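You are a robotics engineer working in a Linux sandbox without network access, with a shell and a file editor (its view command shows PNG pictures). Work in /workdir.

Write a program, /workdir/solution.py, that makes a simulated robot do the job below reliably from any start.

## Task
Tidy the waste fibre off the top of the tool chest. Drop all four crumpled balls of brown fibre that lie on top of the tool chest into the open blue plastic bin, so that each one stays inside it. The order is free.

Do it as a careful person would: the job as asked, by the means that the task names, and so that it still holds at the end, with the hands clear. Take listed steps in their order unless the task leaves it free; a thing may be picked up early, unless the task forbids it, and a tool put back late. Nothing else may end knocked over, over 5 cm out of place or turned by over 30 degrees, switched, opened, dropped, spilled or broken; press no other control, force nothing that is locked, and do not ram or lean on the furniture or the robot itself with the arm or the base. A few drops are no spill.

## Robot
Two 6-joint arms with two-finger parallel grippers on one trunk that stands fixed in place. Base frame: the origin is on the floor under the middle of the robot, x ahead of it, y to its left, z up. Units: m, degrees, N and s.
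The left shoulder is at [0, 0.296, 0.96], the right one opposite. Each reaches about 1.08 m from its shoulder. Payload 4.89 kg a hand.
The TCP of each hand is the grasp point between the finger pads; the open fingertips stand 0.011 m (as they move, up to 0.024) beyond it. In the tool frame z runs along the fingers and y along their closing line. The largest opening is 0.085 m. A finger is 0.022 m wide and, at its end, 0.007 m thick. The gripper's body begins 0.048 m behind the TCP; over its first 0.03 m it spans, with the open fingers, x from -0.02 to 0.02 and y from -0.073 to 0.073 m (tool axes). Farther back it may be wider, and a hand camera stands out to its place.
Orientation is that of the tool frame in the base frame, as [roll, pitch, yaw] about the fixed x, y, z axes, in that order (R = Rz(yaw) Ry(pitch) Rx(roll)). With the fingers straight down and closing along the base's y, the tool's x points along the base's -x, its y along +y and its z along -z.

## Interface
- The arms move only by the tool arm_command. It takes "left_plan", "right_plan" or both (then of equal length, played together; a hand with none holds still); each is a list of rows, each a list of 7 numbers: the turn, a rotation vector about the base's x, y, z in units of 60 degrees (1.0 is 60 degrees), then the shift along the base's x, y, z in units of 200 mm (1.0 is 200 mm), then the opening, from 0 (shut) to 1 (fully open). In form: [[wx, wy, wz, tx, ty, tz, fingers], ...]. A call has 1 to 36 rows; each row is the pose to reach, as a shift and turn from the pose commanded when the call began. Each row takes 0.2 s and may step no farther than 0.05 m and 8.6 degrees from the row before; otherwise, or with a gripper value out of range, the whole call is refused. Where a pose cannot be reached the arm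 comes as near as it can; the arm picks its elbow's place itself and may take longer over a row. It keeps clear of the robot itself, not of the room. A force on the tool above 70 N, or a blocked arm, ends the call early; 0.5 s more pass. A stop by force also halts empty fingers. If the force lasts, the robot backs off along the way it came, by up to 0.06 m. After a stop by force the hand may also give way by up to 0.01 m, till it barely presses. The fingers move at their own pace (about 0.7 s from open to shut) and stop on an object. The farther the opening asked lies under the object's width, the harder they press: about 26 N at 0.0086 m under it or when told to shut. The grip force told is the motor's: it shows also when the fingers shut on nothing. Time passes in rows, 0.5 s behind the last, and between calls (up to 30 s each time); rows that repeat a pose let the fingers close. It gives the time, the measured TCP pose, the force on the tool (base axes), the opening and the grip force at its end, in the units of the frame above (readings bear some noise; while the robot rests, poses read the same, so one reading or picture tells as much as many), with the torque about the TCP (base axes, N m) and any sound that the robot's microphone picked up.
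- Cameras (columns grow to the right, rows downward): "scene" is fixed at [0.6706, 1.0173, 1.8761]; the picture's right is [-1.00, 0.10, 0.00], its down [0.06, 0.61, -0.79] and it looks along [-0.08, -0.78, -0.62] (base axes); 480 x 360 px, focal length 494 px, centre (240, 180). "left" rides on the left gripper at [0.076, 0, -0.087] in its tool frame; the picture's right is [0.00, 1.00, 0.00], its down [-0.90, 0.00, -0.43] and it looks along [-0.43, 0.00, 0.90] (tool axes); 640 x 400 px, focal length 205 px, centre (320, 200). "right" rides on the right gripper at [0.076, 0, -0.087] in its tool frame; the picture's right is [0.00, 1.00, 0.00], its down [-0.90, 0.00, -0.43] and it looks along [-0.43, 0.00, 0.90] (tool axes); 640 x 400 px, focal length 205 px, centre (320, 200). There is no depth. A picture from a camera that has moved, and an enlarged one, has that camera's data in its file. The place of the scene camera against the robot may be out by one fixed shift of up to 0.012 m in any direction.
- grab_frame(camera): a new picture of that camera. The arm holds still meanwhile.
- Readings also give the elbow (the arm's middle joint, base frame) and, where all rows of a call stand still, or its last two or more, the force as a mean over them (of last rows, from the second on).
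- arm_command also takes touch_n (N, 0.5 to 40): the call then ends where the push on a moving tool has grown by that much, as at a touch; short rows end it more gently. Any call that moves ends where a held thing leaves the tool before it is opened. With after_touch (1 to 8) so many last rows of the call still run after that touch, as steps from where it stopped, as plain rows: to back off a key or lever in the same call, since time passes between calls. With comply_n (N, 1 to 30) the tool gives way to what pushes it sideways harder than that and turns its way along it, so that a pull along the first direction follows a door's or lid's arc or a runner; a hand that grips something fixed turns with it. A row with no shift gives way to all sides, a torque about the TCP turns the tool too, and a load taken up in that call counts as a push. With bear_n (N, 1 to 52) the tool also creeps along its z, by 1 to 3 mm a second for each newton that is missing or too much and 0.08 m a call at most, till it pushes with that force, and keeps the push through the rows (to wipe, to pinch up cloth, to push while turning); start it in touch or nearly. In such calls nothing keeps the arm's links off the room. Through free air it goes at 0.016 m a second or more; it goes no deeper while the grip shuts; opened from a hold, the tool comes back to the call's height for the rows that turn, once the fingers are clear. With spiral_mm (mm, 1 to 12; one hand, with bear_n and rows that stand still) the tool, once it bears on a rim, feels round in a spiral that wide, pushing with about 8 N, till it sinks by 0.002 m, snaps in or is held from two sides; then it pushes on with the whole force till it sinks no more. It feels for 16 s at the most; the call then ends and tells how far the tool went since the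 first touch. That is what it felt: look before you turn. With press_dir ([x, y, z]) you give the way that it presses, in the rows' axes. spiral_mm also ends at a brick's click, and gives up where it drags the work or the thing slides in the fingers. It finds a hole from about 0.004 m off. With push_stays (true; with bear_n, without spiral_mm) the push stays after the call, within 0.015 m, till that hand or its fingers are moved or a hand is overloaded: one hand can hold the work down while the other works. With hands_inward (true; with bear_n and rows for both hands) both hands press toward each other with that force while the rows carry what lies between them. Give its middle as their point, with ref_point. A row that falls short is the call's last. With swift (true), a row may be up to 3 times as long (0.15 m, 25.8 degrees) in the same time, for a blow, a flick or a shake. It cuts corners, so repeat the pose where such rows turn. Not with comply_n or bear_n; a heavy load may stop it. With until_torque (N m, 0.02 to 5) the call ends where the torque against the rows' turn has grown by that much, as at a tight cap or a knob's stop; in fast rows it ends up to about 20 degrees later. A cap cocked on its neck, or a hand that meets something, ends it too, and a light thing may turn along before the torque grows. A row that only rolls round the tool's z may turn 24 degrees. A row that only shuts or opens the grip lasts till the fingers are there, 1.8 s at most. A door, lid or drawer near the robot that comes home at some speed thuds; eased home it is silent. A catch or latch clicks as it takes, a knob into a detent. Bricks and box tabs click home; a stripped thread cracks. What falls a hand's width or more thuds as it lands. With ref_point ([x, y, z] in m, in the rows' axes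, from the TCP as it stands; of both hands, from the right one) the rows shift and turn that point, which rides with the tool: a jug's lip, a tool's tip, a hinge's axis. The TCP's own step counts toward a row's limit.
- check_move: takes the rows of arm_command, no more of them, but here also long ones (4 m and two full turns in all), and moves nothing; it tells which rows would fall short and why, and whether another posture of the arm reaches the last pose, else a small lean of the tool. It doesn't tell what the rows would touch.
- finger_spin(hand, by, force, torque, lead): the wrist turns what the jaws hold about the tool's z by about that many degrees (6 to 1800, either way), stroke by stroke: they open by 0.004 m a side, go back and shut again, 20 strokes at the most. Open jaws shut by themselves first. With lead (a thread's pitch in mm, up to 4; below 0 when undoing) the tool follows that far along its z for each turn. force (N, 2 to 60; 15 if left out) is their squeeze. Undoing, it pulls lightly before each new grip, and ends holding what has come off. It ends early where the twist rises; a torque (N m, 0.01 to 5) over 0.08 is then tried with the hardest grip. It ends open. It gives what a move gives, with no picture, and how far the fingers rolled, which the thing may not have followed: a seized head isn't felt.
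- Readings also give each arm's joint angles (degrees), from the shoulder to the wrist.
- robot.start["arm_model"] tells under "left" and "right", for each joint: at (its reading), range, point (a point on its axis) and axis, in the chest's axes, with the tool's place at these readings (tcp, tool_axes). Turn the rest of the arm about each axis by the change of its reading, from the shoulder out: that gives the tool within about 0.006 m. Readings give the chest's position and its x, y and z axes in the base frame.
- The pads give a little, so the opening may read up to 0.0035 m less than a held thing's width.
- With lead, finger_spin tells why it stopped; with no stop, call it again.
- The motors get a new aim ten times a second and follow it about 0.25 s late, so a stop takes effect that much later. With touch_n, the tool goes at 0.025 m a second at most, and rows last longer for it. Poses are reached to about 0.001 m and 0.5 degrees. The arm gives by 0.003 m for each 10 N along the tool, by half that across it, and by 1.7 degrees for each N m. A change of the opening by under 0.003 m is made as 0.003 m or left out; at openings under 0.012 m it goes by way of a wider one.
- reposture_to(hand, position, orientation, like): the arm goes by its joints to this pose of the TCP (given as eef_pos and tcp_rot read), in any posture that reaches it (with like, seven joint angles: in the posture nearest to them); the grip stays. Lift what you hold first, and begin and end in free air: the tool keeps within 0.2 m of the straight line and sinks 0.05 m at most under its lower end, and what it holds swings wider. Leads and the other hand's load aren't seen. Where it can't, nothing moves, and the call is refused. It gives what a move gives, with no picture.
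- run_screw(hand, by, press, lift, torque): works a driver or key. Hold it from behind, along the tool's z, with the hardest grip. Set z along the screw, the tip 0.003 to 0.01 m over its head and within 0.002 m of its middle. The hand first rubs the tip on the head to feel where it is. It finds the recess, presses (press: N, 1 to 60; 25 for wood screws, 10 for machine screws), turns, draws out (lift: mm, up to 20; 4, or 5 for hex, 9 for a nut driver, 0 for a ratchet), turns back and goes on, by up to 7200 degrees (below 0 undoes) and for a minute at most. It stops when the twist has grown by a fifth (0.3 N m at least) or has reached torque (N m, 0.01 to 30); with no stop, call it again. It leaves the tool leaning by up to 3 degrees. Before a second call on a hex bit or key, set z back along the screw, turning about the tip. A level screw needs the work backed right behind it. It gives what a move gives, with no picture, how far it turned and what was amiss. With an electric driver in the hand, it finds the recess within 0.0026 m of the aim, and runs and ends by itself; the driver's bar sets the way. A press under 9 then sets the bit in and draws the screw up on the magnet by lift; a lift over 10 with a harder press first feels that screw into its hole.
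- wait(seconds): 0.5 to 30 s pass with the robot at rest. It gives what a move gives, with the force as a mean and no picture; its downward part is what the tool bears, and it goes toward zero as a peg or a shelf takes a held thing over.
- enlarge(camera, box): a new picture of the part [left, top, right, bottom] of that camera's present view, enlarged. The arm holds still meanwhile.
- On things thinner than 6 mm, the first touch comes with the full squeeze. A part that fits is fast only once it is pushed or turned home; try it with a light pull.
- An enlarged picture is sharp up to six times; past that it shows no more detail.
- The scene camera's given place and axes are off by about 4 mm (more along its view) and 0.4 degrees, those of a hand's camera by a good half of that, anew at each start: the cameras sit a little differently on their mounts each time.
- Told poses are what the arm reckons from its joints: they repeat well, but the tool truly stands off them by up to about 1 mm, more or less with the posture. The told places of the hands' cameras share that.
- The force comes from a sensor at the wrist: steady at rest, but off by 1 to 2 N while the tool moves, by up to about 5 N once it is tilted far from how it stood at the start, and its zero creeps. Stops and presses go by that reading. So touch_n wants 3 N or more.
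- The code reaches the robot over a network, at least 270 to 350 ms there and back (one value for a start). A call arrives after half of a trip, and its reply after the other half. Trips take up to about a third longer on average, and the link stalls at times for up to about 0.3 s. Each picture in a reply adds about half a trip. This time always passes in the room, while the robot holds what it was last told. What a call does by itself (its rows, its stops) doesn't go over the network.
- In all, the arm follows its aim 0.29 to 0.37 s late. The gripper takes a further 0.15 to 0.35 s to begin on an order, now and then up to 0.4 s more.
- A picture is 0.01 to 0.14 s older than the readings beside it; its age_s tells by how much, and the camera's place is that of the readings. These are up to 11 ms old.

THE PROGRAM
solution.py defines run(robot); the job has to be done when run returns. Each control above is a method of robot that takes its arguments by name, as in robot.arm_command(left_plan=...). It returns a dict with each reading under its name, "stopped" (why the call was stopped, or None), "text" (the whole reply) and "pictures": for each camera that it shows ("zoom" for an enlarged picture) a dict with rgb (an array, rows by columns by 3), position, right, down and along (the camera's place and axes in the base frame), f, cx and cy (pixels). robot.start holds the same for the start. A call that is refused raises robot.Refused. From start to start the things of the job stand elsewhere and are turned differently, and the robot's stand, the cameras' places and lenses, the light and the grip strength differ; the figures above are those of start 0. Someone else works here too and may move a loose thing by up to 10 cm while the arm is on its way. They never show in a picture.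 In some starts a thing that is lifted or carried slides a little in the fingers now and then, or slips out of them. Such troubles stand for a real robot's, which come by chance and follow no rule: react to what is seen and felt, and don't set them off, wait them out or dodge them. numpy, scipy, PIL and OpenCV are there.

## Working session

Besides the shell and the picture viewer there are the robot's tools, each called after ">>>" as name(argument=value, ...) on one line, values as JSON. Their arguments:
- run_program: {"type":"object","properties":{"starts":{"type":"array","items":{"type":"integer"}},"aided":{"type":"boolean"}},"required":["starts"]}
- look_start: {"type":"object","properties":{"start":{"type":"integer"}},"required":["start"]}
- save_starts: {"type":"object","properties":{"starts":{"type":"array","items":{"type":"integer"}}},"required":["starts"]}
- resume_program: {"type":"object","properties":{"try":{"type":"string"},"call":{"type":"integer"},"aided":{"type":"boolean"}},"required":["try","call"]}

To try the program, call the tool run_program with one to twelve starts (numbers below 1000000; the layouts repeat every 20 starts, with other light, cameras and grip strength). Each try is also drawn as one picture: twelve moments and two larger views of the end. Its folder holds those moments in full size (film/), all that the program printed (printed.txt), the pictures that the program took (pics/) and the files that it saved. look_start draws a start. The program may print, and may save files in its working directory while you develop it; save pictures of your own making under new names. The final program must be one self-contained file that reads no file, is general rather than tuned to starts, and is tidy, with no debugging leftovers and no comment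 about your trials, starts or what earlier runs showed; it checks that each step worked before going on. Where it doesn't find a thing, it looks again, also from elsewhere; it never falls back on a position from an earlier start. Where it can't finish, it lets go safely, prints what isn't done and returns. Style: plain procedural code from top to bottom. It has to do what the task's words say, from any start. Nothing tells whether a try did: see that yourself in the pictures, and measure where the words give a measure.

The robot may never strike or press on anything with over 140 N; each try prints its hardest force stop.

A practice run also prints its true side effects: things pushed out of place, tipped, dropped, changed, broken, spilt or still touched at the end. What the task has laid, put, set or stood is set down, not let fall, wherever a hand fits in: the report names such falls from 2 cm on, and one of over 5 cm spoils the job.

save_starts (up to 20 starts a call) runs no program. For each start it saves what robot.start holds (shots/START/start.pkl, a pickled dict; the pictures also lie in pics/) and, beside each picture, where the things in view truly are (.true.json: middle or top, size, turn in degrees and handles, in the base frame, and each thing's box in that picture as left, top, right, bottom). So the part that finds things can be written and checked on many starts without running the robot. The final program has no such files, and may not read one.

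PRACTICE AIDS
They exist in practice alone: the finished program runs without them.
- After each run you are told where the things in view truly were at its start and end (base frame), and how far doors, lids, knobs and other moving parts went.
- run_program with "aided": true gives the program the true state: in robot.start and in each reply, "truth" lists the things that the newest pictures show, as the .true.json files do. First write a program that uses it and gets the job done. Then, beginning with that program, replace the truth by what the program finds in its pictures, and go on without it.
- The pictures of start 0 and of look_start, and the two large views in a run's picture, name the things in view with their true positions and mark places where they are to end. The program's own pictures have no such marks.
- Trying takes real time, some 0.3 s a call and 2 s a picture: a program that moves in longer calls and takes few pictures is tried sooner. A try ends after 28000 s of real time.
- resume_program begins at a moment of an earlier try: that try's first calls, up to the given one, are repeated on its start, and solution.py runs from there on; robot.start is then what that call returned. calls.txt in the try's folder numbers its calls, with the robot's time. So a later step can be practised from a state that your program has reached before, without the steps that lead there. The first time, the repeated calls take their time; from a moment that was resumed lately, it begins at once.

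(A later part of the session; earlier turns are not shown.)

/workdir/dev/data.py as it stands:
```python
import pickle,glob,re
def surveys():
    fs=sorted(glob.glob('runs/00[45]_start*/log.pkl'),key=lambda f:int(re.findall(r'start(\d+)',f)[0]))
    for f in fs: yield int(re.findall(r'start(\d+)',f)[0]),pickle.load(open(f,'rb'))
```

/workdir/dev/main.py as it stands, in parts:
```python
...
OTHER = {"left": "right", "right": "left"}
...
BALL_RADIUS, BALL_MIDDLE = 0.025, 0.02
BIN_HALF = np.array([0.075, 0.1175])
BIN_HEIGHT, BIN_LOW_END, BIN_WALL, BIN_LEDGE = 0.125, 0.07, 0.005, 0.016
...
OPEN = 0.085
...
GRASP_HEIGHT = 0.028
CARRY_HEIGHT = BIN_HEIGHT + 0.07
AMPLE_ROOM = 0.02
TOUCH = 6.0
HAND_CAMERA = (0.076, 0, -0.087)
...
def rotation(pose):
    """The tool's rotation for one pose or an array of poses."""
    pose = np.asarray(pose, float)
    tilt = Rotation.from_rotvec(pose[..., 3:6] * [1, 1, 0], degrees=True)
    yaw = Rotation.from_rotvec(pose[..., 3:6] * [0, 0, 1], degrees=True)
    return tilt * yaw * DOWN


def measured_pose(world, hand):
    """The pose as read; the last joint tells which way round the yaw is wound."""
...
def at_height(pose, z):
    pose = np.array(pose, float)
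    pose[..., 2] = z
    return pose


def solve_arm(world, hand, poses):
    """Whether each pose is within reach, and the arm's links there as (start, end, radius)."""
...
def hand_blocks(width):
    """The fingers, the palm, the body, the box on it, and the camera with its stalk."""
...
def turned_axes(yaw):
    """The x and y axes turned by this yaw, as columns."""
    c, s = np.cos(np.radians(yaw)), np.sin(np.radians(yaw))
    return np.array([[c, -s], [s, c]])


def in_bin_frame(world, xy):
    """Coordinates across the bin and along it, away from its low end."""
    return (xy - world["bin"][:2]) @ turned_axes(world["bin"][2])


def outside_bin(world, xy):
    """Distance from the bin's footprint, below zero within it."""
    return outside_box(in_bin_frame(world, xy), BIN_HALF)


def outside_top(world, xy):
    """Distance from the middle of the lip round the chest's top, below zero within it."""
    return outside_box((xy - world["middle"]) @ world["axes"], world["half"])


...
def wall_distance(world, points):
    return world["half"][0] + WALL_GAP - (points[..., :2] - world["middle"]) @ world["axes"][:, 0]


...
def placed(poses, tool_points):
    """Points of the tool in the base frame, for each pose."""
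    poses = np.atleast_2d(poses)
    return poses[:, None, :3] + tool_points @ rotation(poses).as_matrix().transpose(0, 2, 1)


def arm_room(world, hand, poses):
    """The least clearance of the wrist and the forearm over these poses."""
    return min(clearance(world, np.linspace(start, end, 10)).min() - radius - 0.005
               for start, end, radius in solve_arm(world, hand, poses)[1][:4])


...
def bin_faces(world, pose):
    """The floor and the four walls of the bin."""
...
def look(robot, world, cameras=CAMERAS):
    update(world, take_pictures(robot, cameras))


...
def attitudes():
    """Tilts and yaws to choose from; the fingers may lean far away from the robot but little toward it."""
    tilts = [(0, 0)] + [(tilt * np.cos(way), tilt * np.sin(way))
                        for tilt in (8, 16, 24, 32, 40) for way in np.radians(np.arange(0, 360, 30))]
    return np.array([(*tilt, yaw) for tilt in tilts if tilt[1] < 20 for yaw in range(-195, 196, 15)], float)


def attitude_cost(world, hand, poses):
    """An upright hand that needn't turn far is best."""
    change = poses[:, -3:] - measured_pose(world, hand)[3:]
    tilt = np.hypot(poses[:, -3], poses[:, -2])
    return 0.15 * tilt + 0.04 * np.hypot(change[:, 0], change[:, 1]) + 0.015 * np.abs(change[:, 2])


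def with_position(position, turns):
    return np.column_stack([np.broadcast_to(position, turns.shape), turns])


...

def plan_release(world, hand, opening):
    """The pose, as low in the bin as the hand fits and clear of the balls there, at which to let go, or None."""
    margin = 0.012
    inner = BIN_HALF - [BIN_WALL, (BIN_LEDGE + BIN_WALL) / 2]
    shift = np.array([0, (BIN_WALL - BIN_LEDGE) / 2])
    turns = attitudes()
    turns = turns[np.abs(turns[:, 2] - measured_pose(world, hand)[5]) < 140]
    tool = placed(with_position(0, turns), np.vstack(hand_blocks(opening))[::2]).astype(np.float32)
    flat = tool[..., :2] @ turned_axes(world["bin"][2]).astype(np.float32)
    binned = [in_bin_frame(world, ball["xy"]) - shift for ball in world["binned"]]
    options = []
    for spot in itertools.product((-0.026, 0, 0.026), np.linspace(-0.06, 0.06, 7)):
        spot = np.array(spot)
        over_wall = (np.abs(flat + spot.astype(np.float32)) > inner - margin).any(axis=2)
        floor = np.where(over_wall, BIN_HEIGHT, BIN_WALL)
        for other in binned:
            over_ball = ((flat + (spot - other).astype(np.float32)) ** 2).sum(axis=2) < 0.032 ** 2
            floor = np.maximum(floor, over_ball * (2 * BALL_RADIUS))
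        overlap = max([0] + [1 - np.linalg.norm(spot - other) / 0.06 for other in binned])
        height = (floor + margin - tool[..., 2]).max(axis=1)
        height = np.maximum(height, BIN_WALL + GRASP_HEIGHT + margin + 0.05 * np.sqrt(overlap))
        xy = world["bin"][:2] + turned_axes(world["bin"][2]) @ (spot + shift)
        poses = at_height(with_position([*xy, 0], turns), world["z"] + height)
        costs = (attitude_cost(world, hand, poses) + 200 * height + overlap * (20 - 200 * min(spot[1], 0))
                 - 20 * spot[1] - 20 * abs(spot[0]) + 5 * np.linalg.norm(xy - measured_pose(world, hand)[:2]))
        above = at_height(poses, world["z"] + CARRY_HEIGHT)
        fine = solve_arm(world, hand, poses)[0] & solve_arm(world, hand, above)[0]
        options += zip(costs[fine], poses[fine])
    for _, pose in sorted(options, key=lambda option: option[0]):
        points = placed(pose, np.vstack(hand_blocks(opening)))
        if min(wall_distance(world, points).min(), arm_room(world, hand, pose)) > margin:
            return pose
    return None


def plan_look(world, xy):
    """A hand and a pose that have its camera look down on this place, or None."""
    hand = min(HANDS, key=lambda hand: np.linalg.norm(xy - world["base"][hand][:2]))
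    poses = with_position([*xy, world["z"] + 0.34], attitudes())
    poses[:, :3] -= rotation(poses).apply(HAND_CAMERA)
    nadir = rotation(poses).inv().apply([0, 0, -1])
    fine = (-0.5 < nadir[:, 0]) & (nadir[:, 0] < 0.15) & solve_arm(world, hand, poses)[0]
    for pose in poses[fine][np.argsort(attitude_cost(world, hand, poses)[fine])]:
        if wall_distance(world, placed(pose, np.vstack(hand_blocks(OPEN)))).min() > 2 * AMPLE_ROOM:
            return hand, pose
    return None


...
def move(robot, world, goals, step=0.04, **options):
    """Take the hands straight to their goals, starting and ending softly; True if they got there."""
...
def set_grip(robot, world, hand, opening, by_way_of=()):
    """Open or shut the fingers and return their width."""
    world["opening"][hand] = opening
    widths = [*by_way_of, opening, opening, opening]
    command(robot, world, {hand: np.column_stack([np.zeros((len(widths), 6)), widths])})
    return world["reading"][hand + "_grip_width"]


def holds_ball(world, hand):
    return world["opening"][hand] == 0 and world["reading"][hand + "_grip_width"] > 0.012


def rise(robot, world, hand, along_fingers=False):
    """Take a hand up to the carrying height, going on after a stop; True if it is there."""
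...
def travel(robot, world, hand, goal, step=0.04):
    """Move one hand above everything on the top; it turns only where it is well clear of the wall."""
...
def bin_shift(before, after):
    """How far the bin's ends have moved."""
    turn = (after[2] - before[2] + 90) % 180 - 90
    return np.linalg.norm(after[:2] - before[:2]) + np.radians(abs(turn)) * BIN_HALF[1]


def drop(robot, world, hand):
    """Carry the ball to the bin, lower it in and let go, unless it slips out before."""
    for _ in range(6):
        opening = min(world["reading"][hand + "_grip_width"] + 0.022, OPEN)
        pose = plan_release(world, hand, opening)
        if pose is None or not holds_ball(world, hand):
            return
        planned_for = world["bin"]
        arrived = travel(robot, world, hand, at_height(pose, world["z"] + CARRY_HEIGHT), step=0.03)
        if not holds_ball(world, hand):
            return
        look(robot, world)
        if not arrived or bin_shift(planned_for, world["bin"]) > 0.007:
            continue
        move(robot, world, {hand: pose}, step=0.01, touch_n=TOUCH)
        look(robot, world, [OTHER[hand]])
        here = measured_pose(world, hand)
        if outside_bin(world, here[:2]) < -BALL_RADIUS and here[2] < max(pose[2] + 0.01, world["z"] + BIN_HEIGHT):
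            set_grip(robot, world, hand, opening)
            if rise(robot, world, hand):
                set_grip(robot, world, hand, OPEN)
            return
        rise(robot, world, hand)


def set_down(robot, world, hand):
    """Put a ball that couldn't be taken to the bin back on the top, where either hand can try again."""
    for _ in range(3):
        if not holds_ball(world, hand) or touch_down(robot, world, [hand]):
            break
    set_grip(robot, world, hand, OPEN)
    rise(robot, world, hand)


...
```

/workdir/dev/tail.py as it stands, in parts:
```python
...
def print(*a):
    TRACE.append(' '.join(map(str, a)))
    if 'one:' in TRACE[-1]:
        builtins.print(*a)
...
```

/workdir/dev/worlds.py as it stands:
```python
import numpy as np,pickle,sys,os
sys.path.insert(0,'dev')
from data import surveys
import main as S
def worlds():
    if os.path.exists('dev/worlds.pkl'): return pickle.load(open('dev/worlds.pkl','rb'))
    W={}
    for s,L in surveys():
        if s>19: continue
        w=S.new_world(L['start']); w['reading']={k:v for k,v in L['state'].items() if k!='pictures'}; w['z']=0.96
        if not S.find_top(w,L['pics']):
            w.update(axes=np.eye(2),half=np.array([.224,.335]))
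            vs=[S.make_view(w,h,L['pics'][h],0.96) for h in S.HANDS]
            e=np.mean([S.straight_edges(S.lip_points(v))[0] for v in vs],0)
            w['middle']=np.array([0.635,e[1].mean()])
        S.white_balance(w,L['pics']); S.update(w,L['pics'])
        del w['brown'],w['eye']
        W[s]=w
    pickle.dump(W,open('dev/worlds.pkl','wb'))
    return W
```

View /workdir/dev/t8.png

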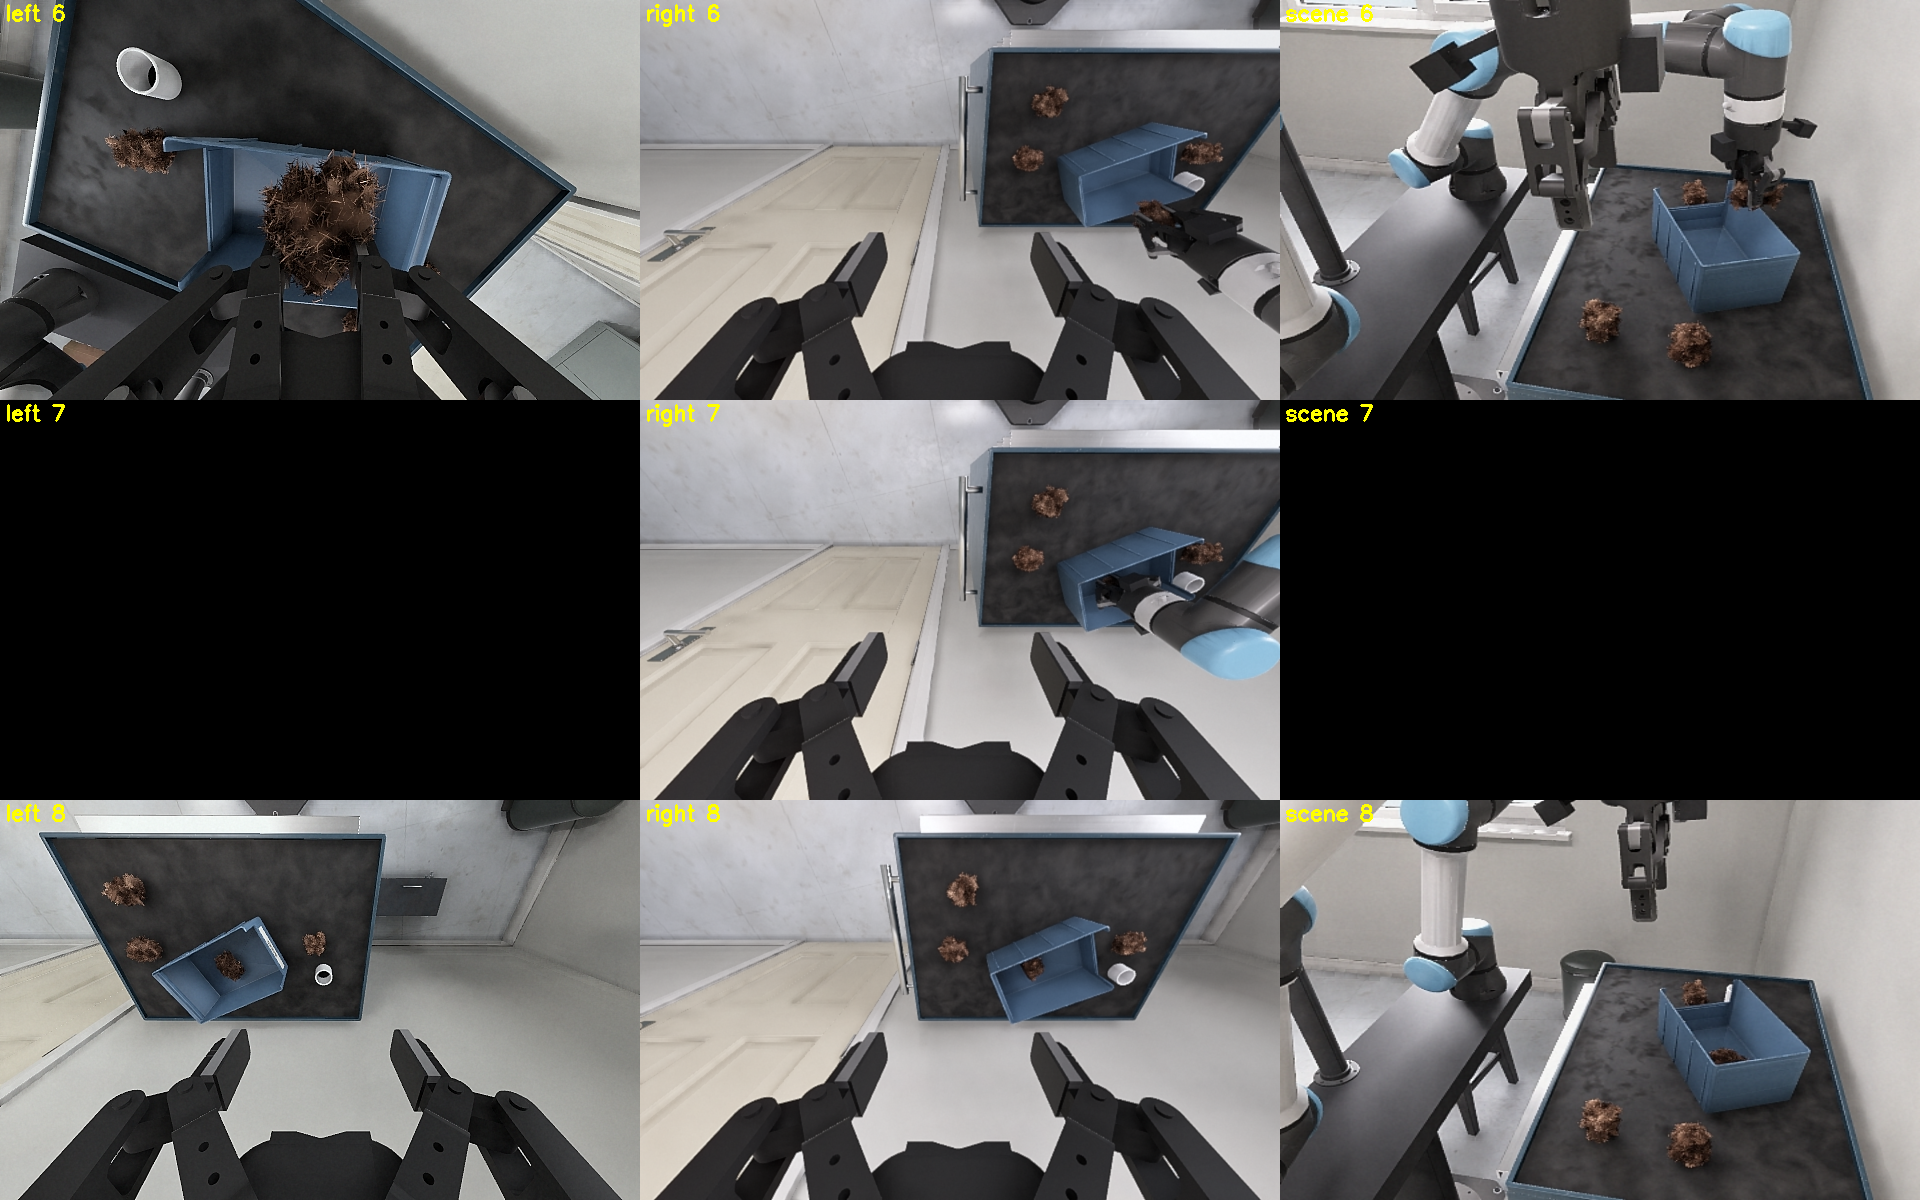

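```bash
cd /workdir && cat > dev/t10.py <<'EOF'
import pickle,sys,glob,re,numpy as np
sys.path.insert(0,'dev')
import main as S
np.set_printoptions(precision=0,suppress=True,linewidth=200)
rows=[]
for d in sorted(sum((glob.glob(p+'*') for p in sys.argv[1:]),[])):
    L=pickle.load(open(d+'/log.pkl','rb'))
    f=d+'/trace.txt'
    T=open(f if glob.glob(f) else d+'/printed.txt').read().split('\n')
    w0=None; first={}
    for i,l in enumerate(T):
        if l.startswith('reach_in -> True'): w0=float(re.search(r'w=(\S+)',T[i+1])[1])
        if l.startswith(' look#'): first[int(l.split()[0][5:])]=w0
    for i,l in enumerate(L):
        w=l['world']
        for h in S.HANDS:
            if S.holds_ball(w,h) and len(l['pics'])==3:
                p=S.measured_pose(w,h)
                b=np.array([t['centre'] for t in l['truth'] if 'clump' in t['name']]).reshape(-1,3)
                if not len(b): continue
                o=S.rotation(p).inv().apply(b-p[:3]); o=o[np.linalg.norm(o,axis=1).argmin()]
                if np.linalg.norm(o)<0.06: rows.append((d[5:],i,1000*o,1000*first[i],1000*w['reading'][h+'_grip_width']))
rows.sort(key=lambda r:-np.linalg.norm(r[2][:2]))
print(len(rows))
for r in rows[:14]: print(r[0],r[1],r[2],'%.1f -> %.1f'%r[3:])
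print('largest width changes')
for r in sorted(rows,key=lambda r:-abs(r[3]-r[4]))[:10]: print(r[0],r[1],r[2],'%.1f -> %.1f'%r[3:])
O=np.array([r[2] for r in rows]); print(O.mean(0),O.std(0),O.max(0),O.min(0))
EOF
python dev/t10.py runs/007_ runs/008_
```

```text
110
007_start11 26 [-33.  -6.  10.] 26.5 -> 26.5
008_start34 7 [-19.   2.   9.] 40.3 -> 33.3
008_start34 6 [-18.   3.  10.] 40.3 -> 33.3
007_start19 24 [16.  6.  3.] 41.2 -> 41.2
008_start27 6 [16. -2.  8.] 42.8 -> 33.3
008_start35 27 [14.  6.  1.] 41.5 -> 41.3
007_start18 31 [13.  6.  3.] 42.0 -> 41.5
008_start35 26 [13.  5.  1.] 41.5 -> 41.5
007_start18 30 [13.  6.  3.] 42.0 -> 41.5
008_start34 28 [12.  3.  4.] 46.1 -> 44.5
008_start36 21 [11.  4.  4.] 46.5 -> 46.5
008_start49 19 [-10.  -5.   3.] 41.6 -> 41.6
007_start13 18 [11.  5.  3.] 41.5 -> 41.5
008_start30 26 [10.  6.  1.] 42.0 -> 42.0
largest width changes
008_start27 6 [16. -2.  8.] 42.8 -> 33.3
008_start34 7 [-19.   2.   9.] 40.3 -> 33.3
008_start34 6 [-18.   3.  10.] 40.3 -> 33.3
008_start49 13 [ 5. -2. -0.] 45.6 -> 39.6
007_start13 6 [-0.  1. -1.] 45.6 -> 40.1
007_start1 23 [10. -1.  5.] 42.8 -> 39.3
007_start1 24 [10.  0.  6.] 42.8 -> 39.3
007_start1 22 [ 9. -1.  5.] 42.8 -> 39.3
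008_start34 28 [12.  3.  4.] 46.1 -> 44.5
008_start34 20 [-2.  2.  0.] 46.1 -> 44.8
[2. 1. 4.] [7. 3. 3.] [16.  6. 14.] [-33.  -6.  -3.]
```

```bash
cd /workdir && python - <<'EOF'
s=open('dev/main.py').read()
def rep(old,new,n=1):
    global s
    assert s.count(old)==n,(old,s.count(old))
    s=s.replace(old,new)
a=s.index('def plan_release'); b=s.index('def plan_look')
s=s[:a]+'''def plan_release(world, hand, opening):
    """The pose, as low in the bin as the hand fits and clear of the balls there, at which to let go, or None.

    A ball may hang out sideways between the fingers, the farther where they have only its edge.
    """
    inner = BIN_HALF - [BIN_WALL, (BIN_LEDGE + BIN_WALL) / 2] - BIN_MARGIN
    shift = np.array([0, (BIN_WALL - BIN_LEDGE) / 2])
    bin_axes = turned_axes(world["bin"][2])
    turns = attitudes()
    turns = turns[np.abs(turns[:, 2] - measured_pose(world, hand)[5]) < 140]
    tool = placed(with_position(0, turns), np.vstack(hand_blocks(opening))[::2]).astype(np.float32)
    flat = tool[..., :2] @ bin_axes.astype(np.float32)
    play = 0.012 if world["reading"][hand + "_grip_width"] > 0.036 else 0.03
    ball_half = BALL_RADIUS + np.abs(rotation(with_position(0, turns)).apply([play, 0, 0])[:, :2] @ bin_axes)
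    binned = [in_bin_frame(world, ball["xy"]) - shift for ball in world["binned"]]
    options = []
    for spot in itertools.product((-0.028, -0.018, 0, 0.018, 0.028), np.linspace(-0.06, 0.06, 7)):
        spot = np.array(spot)
        over_wall = (np.abs(flat + spot.astype(np.float32)) > inner).any(axis=2)
        floor = np.where(over_wall, BIN_HEIGHT, BIN_WALL)
        for other in binned:
            over_ball = ((flat + (spot - other).astype(np.float32)) ** 2).sum(axis=2) < 0.032 ** 2
            floor = np.maximum(floor, over_ball * (2 * BALL_RADIUS))
        overlap = max([0] + [1 - np.linalg.norm(spot - other) / 0.06 for other in binned])
        height = (floor + BIN_MARGIN - tool[..., 2]).max(axis=1)
        height = np.maximum(height, BIN_WALL + GRASP_HEIGHT + BIN_MARGIN + 0.05 * np.sqrt(overlap))
        xy = world["bin"][:2] + bin_axes @ (spot + shift)
        poses = at_height(with_position([*xy, 0], turns), world["z"] + height)
        costs = (attitude_cost(world, hand, poses) + 200 * height + overlap * (20 - 200 * min(spot[1], 0))
                 - 20 * spot[1] - 20 * abs(spot[0]) + 5 * np.linalg.norm(xy - measured_pose(world, hand)[:2]))
        above = at_height(poses, world["z"] + CARRY_HEIGHT)
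        fine = (np.abs(spot) + ball_half < inner).all(axis=1)
        fine &= solve_arm(world, hand, poses)[0] & solve_arm(world, hand, above)[0]
        options += zip(costs[fine], poses[fine])
    for _, pose in sorted(options, key=lambda option: option[0]):
        points = placed(pose, np.vstack(hand_blocks(opening)))
        if min(wall_distance(world, points).min(), arm_room(world, hand, pose)) > BIN_MARGIN:
            return pose
    return None


'''+s[b:]
rep('''AMPLE_ROOM = 0.02
''','''AMPLE_ROOM, BIN_MARGIN = 0.02, 0.012
''')
a=s.index('def drop('); b=s.index('def set_down')
s=s[:a]+'''def drop(robot, world, hand):
    """Carry the ball to the bin, lower it in and let go, unless it slips out before."""
    for _ in range(6):
        width, planned_for = world["reading"][hand + "_grip_width"], world["bin"]
        opening = min(width + 0.022, OPEN)
        pose = plan_release(world, hand, opening)
        if pose is None or not holds_ball(world, hand):
            return
        arrived = travel(robot, world, hand, at_height(pose, world["z"] + CARRY_HEIGHT), step=0.03)
        if not holds_ball(world, hand):
            return
        look(robot, world)
        slid = abs(world["reading"][hand + "_grip_width"] - width) > 0.003
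        if not arrived or slid or bin_shift(planned_for, world["bin"]) > 0.007:
            continue
        move(robot, world, {hand: pose}, step=0.01, touch_n=TOUCH)
        look(robot, world, [OTHER[hand]])
        here = measured_pose(world, hand)
        if outside_bin(world, here[:2]) < -BALL_RADIUS and here[2] < max(pose[2] + 0.01, world["z"] + BIN_HEIGHT):
            set_grip(robot, world, hand, opening)
            if rise(robot, world, hand):
                set_grip(robot, world, hand, OPEN)
            return
        rise(robot, world, hand)


'''+s[b:]
open('dev/main.py','w').write(s)
EOF
cat > dev/mc2.py <<'EOF'
# release plans for moved bins
import sys,time,numpy as np
sys.path.insert(0,'dev')
from worlds import worlds
import main as S
np.set_printoptions(precision=3,suppress=True,linewidth=200)
rng=np.random.default_rng(0)
for s,w in worlds().items():
    if s%2!=int(sys.argv[1]): continue
    b0=w['bin'].copy()
    for k in range(3):
        while True:
            a=rng.uniform(0,7); w['bin']=b0+(k>0)*np.array([0.1*np.cos(a),0.1*np.sin(a),rng.uniform(-20,20)])
            if S.outside_top(w,S.bin_faces(w,w['bin'])[0][:,:2]).max()<0 or k==0: break
        out=[]
        t=time.time()
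        for h in S.HANDS:
            w['reading'][h+'_grip_width']=0.045 if k<2 else 0.03
            p=S.plan_release(w,h,0.067)
            out.append(None if p is None else (S.in_bin_frame(w,p[:2]),round(p[2]-0.96,3),p[3:].round()))
        print(s,w['bin'],*out,'%.1f'%(time.time()-t),flush=True)
EOF
export OMP_NUM_THREADS=1 OPENBLAS_NUM_THREADS=1; (timeout 400 python dev/mc2.py 0 >dev/mc0.txt & timeout 400 python dev/mc2.py 1 > dev/mc1.txt; wait); cat dev/mc0.txt dev/mc1.txt | sed 's/array//g;s/np.float64//g' | cut -c1-170 | awk 'NR%3!=2'; grep -c None dev/mc?.txt
```

```text
0 [  0.631  -0.003 278.5  ] (([-0.018,  0.015]), (0.045), ([  7.,   4., -60.])) (([-0.018,  0.015]), (0.045), ([  7.,   4., -60.])) 1.1
0 [  0.715  -0.059 295.01 ] (([0.   , 0.015]), (0.056), ([ -0.,  -8., -90.])) (([0.   , 0.015]), (0.053), ([  0.,   0., -30.])) 1.1
2 [  0.758   0.019 200.   ] (([ 0.018, -0.025]), (0.053), ([ 0.,  0., 15.])) (([ 0.018, -0.005]), (0.059), ([ 8.,  0., 15.])) 1.1
2 [  0.796  -0.073 187.026] (([-0.   ,  0.015]), (0.066), ([-21., -12.,  30.])) (([ 0.   , -0.005]), (0.059), ([  7.,  -4., -15.])) 1.2
4 [ 0.766 -0.042  0.   ] (([-0.018,  0.015]), (0.064), ([-7., -4.,  0.])) (([-0.018, -0.005]), (0.053), ([0., 0., 0.])) 1.2
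4 [ 0.765 -0.142  5.888] (([-0.   , -0.005]), (0.092), ([-12., -21.,  15.])) (([0.   , 0.015]), (0.053), ([0., 0., 0.])) 1.2
6 [  0.61    0.018 111.5  ] (([0.018, 0.015]), (0.046), ([  7.,   4., -45.])) (([0.018, 0.015]), (0.046), ([  7.,   4., -45.])) 1.2
6 [  0.619  -0.082 117.518] (([0.   , 0.015]), (0.053), ([  0.,   0., -30.])) (([0.   , 0.015]), (0.053), ([  0.,   0., -30.])) 1.2
8 [ 0.741  0.076 92.   ] (([0.018, 0.015]), (0.046), ([  8.,   0., -75.])) (([ 0.018, -0.006]), (0.045), ([ 14.,  -8., -75.])) 1.2
8 [  0.644   0.051 107.58 ] (([-0.   ,  0.014]), (0.053), ([  0.,   0., -45.])) (([-0.   ,  0.014]), (0.053), ([  0.,   0., -45.])) 1.2
10 [  0.746   0.02  172.5  ] (([0.018, 0.015]), (0.053), ([0., 0., 0.])) (([ 0.018, -0.005]), (0.053), ([  8.,   0., -15.])) 1.2
10 [  0.693  -0.065 166.016] (([-0.   ,  0.015]), (0.053), ([-8.,  0., 15.])) (([-0.   ,  0.015]), (0.053), ([0., 0., 0.])) 1.2
12 [  0.674   0.155 203.5  ] (([0.018, 0.015]), (0.053), ([ 0.,  0., 15.])) (([-0.018, -0.005]), (0.046), ([  14.,   -8., -135.])) 1.1
12 [  0.758   0.21  216.806] (([0.   , 0.014]), (0.053), ([0., 0., 0.])) (([0.   , 0.014]), (0.096), ([  16.,  -28., -135.])) 1.1
14 [  0.593   0.028 -11.   ] (([-0.018,  0.014]), (0.045), ([0., 8., 0.])) (([-0.018,  0.014]), (0.045), ([0., 8., 0.])) 1.1
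14 [0.493 0.027 0.853] (([-0.   ,  0.015]), (0.053), ([0., 0., 0.])) (([-0.   ,  0.015]), (0.053), ([0., 0., 0.])) 1.1
16 [  0.591   0.023 292.5  ] (([-0.018,  0.015]), (0.046), ([  7.,   4., -45.])) (([-0.018,  0.015]), (0.046), ([  7.,   4., -45.])) 1.1
16 [  0.608   0.121 310.185] (([-0.   ,  0.014]), (0.053), ([  0.,   0., -15.])) (([-0.   ,  0.014]), (0.053), ([  0.,   0., -15.])) 1.2
18 [  0.587  -0.087 267.5  ] (([-0.018,  0.015]), (0.046), ([  8.,   0., -75.])) (([0.018, 0.015]), (0.046), ([-8.,  0., 75.])) 1.2
18 [  0.643  -0.17  267.397] (([-0.   , -0.005]), (0.056), ([-4., -7., 60.])) (([0.   , 0.014]), (0.053), ([  0.,   0., -60.])) 1.2
1 [  0.816   0.006 268.   ] (([ 0.018, -0.005]), (0.046), ([ -8., -14., 105.])) (([ 0.018, -0.005]), (0.055), ([ -0., -16., 105.])) 1.1
1 [  0.737  -0.056 285.403] (([ 0.   , -0.005]), (0.06), ([-4., -7., 90.])) (([-0.   ,  0.014]), (0.053), ([  0.,   0., -45.])) 1.2
3 [  0.65    0.058 276.5  ] (([-0.018,  0.015]), (0.046), ([  8.,   0., -75.])) (([0.018, 0.014]), (0.046), ([-8.,  0., 75.])) 1.1
3 [  0.6     0.145 273.407] (([0.   , 0.015]), (0.053), ([  0.,   0., -60.])) (([ 0.   , -0.005]), (0.053), ([ 0.,  0., 60.])) 1.2
5 [  0.68    0.026 290.   ] (([-0.018,  0.015]), (0.045), ([  7.,   4., -60.])) (([-0.018,  0.015]), (0.045), ([  7.,   4., -60.])) 1.2
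5 [  0.756   0.09  309.233] (([0.   , 0.015]), (0.053), ([  0.,   0., -15.])) (([-0.   , -0.006]), (0.055), ([  8., -14., -75.])) 1.1
7 [  0.662   0.005 203.   ] (([0.018, 0.015]), (0.045), ([0., 8., 0.])) (([0.018, 0.015]), (0.045), ([0., 8., 0.])) 1.2
7 [  0.721   0.086 211.86 ] (([0.   , 0.014]), (0.053), ([0., 0., 0.])) (([ 0.   , -0.006]), (0.067), ([16.,  0., 15.])) 1.1
9 [  0.551   0.07  244.   ] (([0.018, 0.014]), (0.046), ([-7.,  4., 45.])) (([0.018, 0.014]), (0.046), ([-7.,  4., 45.])) 1.2
9 [  0.549   0.17  248.927] (([0.   , 0.014]), (0.053), ([ 0.,  0., 30.])) (([0.   , 0.014]), (0.053), ([ 0.,  0., 30.])) 1.1
11 [ 0.666  0.073 93.   ] (([0.018, 0.014]), (0.046), ([  8.,   0., -75.])) (([-0.018,  0.014]), (0.046), ([-8.,  0., 75.])) 1.2
11 [ 0.765  0.058 75.343] (([-0.   ,  0.015]), (0.053), ([ 0.,  0., 45.])) (([-0.   , -0.005]), (0.055), ([ -0., -16., 105.])) 1.1
13 [  0.705  -0.034 107.5  ] (([0.018, 0.015]), (0.053), ([  0.,   0., -60.])) (([0.018, 0.015]), (0.045), ([  7.,   4., -60.])) 1.1
13 [ 0.701  0.066 89.581] (([-0.   ,  0.014]), (0.053), ([  0.,   0., -60.])) (([-0.   , -0.006]), (0.051), ([  -0.,   -8., -120.])) 1.1
15 [  0.737  -0.039 104.5  ] (([-0.018,  0.015]), (0.046), ([ -7.,  -4., 105.])) (([0.018, 0.014]), (0.045), ([  7.,   4., -60.])) 1.1
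15 [  0.754   0.06  122.185] (([0.   , 0.015]), (0.053), ([  0.,   0., -30.])) (([-0.   , -0.005]), (0.051), ([  8., -14., -90.])) 1.2
17 [  0.625   0.174 290.   ] (([-0.018,  0.015]), (0.045), ([  7.,   4., -60.])) (([-0.018, -0.005]), (0.047), ([  7.,  -4., -90.])) 1.2
17 [  0.681   0.091 289.897] (([-0.   ,  0.014]), (0.053), ([  0.,   0., -45.])) (([ 0.   , -0.025]), (0.053), ([  0.,   0., -45.])) 1.2
19 [  0.769   0.054 181.5  ] (([ 0.018, -0.005]), (0.053), ([0., 0., 0.])) (([0.018, 0.015]), (0.067), ([ 4., -7.,  0.])) 1.2
19 [  0.795  -0.042 198.782] (([0.   , 0.035]), (0.059), ([-21., -12.,  45.])) (([0.   , 0.015]), (0.067), ([ 4., -7.,  0.])) 1.2
dev/mc0.txt:0
dev/mc1.txt:0
```

```bash
cd /workdir && cat > dev/moved.py <<'EOF'
import pickle,sys,glob,re,numpy as np
sys.path.insert(0,'dev')
import main as S
np.set_printoptions(precision=3,suppress=True,linewidth=200)
for d in sorted(sum((glob.glob(p+'*') for p in sys.argv[1:]),[])):
    L=pickle.load(open(d+'/log.pkl','rb')); known=[]
    for i,l in enumerate(L):
        tb=[t for t in l['truth'] if t['name']=='parts bin']
        for t in l['truth']:
            c=np.array(t['centre'])
            if 'drawer' in t['name']: continue
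            if 'clump' in t['name']:
                if min(np.linalg.norm(c-l['world']['reading'][h+'_eef_pos']) for h in S.HANDS if S.holds_ball(l['world'],h) or True)<0.06 and any(S.holds_ball(l['world'],h) for h in S.HANDS): continue
                b=np.array([*tb[0]['centre'][:2],tb[0]['yaw']]) if tb else l['world']['bin']
                if b is not None and S.outside_bin({'bin':b},c[:2])<0: continue
            if not any(n==t['name'] and np.linalg.norm(c-k)<0.004 for n,k in known):
                if i>0: print(d,'look',i,t['name'],c,'nearest before',min((np.linalg.norm(c-k) for n,k in known if n==t['name']),default=None))
                known.append((t['name'],c))
EOF
python dev/moved.py runs/007_ runs/008_; grep -il "slip\|left the\|thud" runs/00[78]*/trace.txt runs/00[78]*/printed.txt; cat dev/main.py dev/tail.py > solution.py; python -c "import solution"
```

```text
runs/007_start1 look 1 pipe offcut [0.89  0.275 0.98 ] nearest before None
runs/007_start11 look 3 pipe offcut [0.939 0.29  0.98 ] nearest before None
runs/007_start13 look 1 pipe offcut [0.784 0.19  0.98 ] nearest before None
runs/007_start18 look 1 pipe offcut [0.84  0.157 0.98 ] nearest before None
runs/007_start18 look 26 matted fibre clump [ 0.771 -0.18   0.985] nearest before 0.042047592083257285
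runs/007_start19 look 3 pipe offcut [0.929 0.24  0.98 ] nearest before None
runs/007_start8 look 3 pipe offcut [0.84  0.368 0.98 ] nearest before None
runs/008_start22 look 1 pipe offcut [0.84  0.239 0.98 ] nearest before None
runs/008_start23 look 3 pipe offcut [0.79  0.223 0.98 ] nearest before None
runs/008_start25 look 1 pipe offcut [0.89 0.23 0.98] nearest before None
runs/008_start26 look 3 pipe offcut [0.758 0.29  0.98 ] nearest before None
runs/008_start27 look 7 parts bin [0.676 0.012 1.022] nearest before 0.013928388277184131
runs/008_start30 look 3 pipe offcut [0.89  0.172 0.98 ] nearest before None
runs/008_start32 look 3 pipe offcut [0.84 0.37 0.98] nearest before None
runs/008_start34 look 3 pipe offcut [0.79  0.305 0.98 ] nearest before None
runs/008_start35 look 4 pipe offcut [0.84  0.235 0.98 ] nearest before None
runs/008_start36 look 3 pipe offcut [0.79  0.225 0.98 ] nearest before None
runs/008_start44 look 1 pipe offcut [0.79  0.232 0.98 ] nearest before None
runs/008_start49 look 3 pipe offcut [0.79  0.248 0.98 ] nearest before None
```

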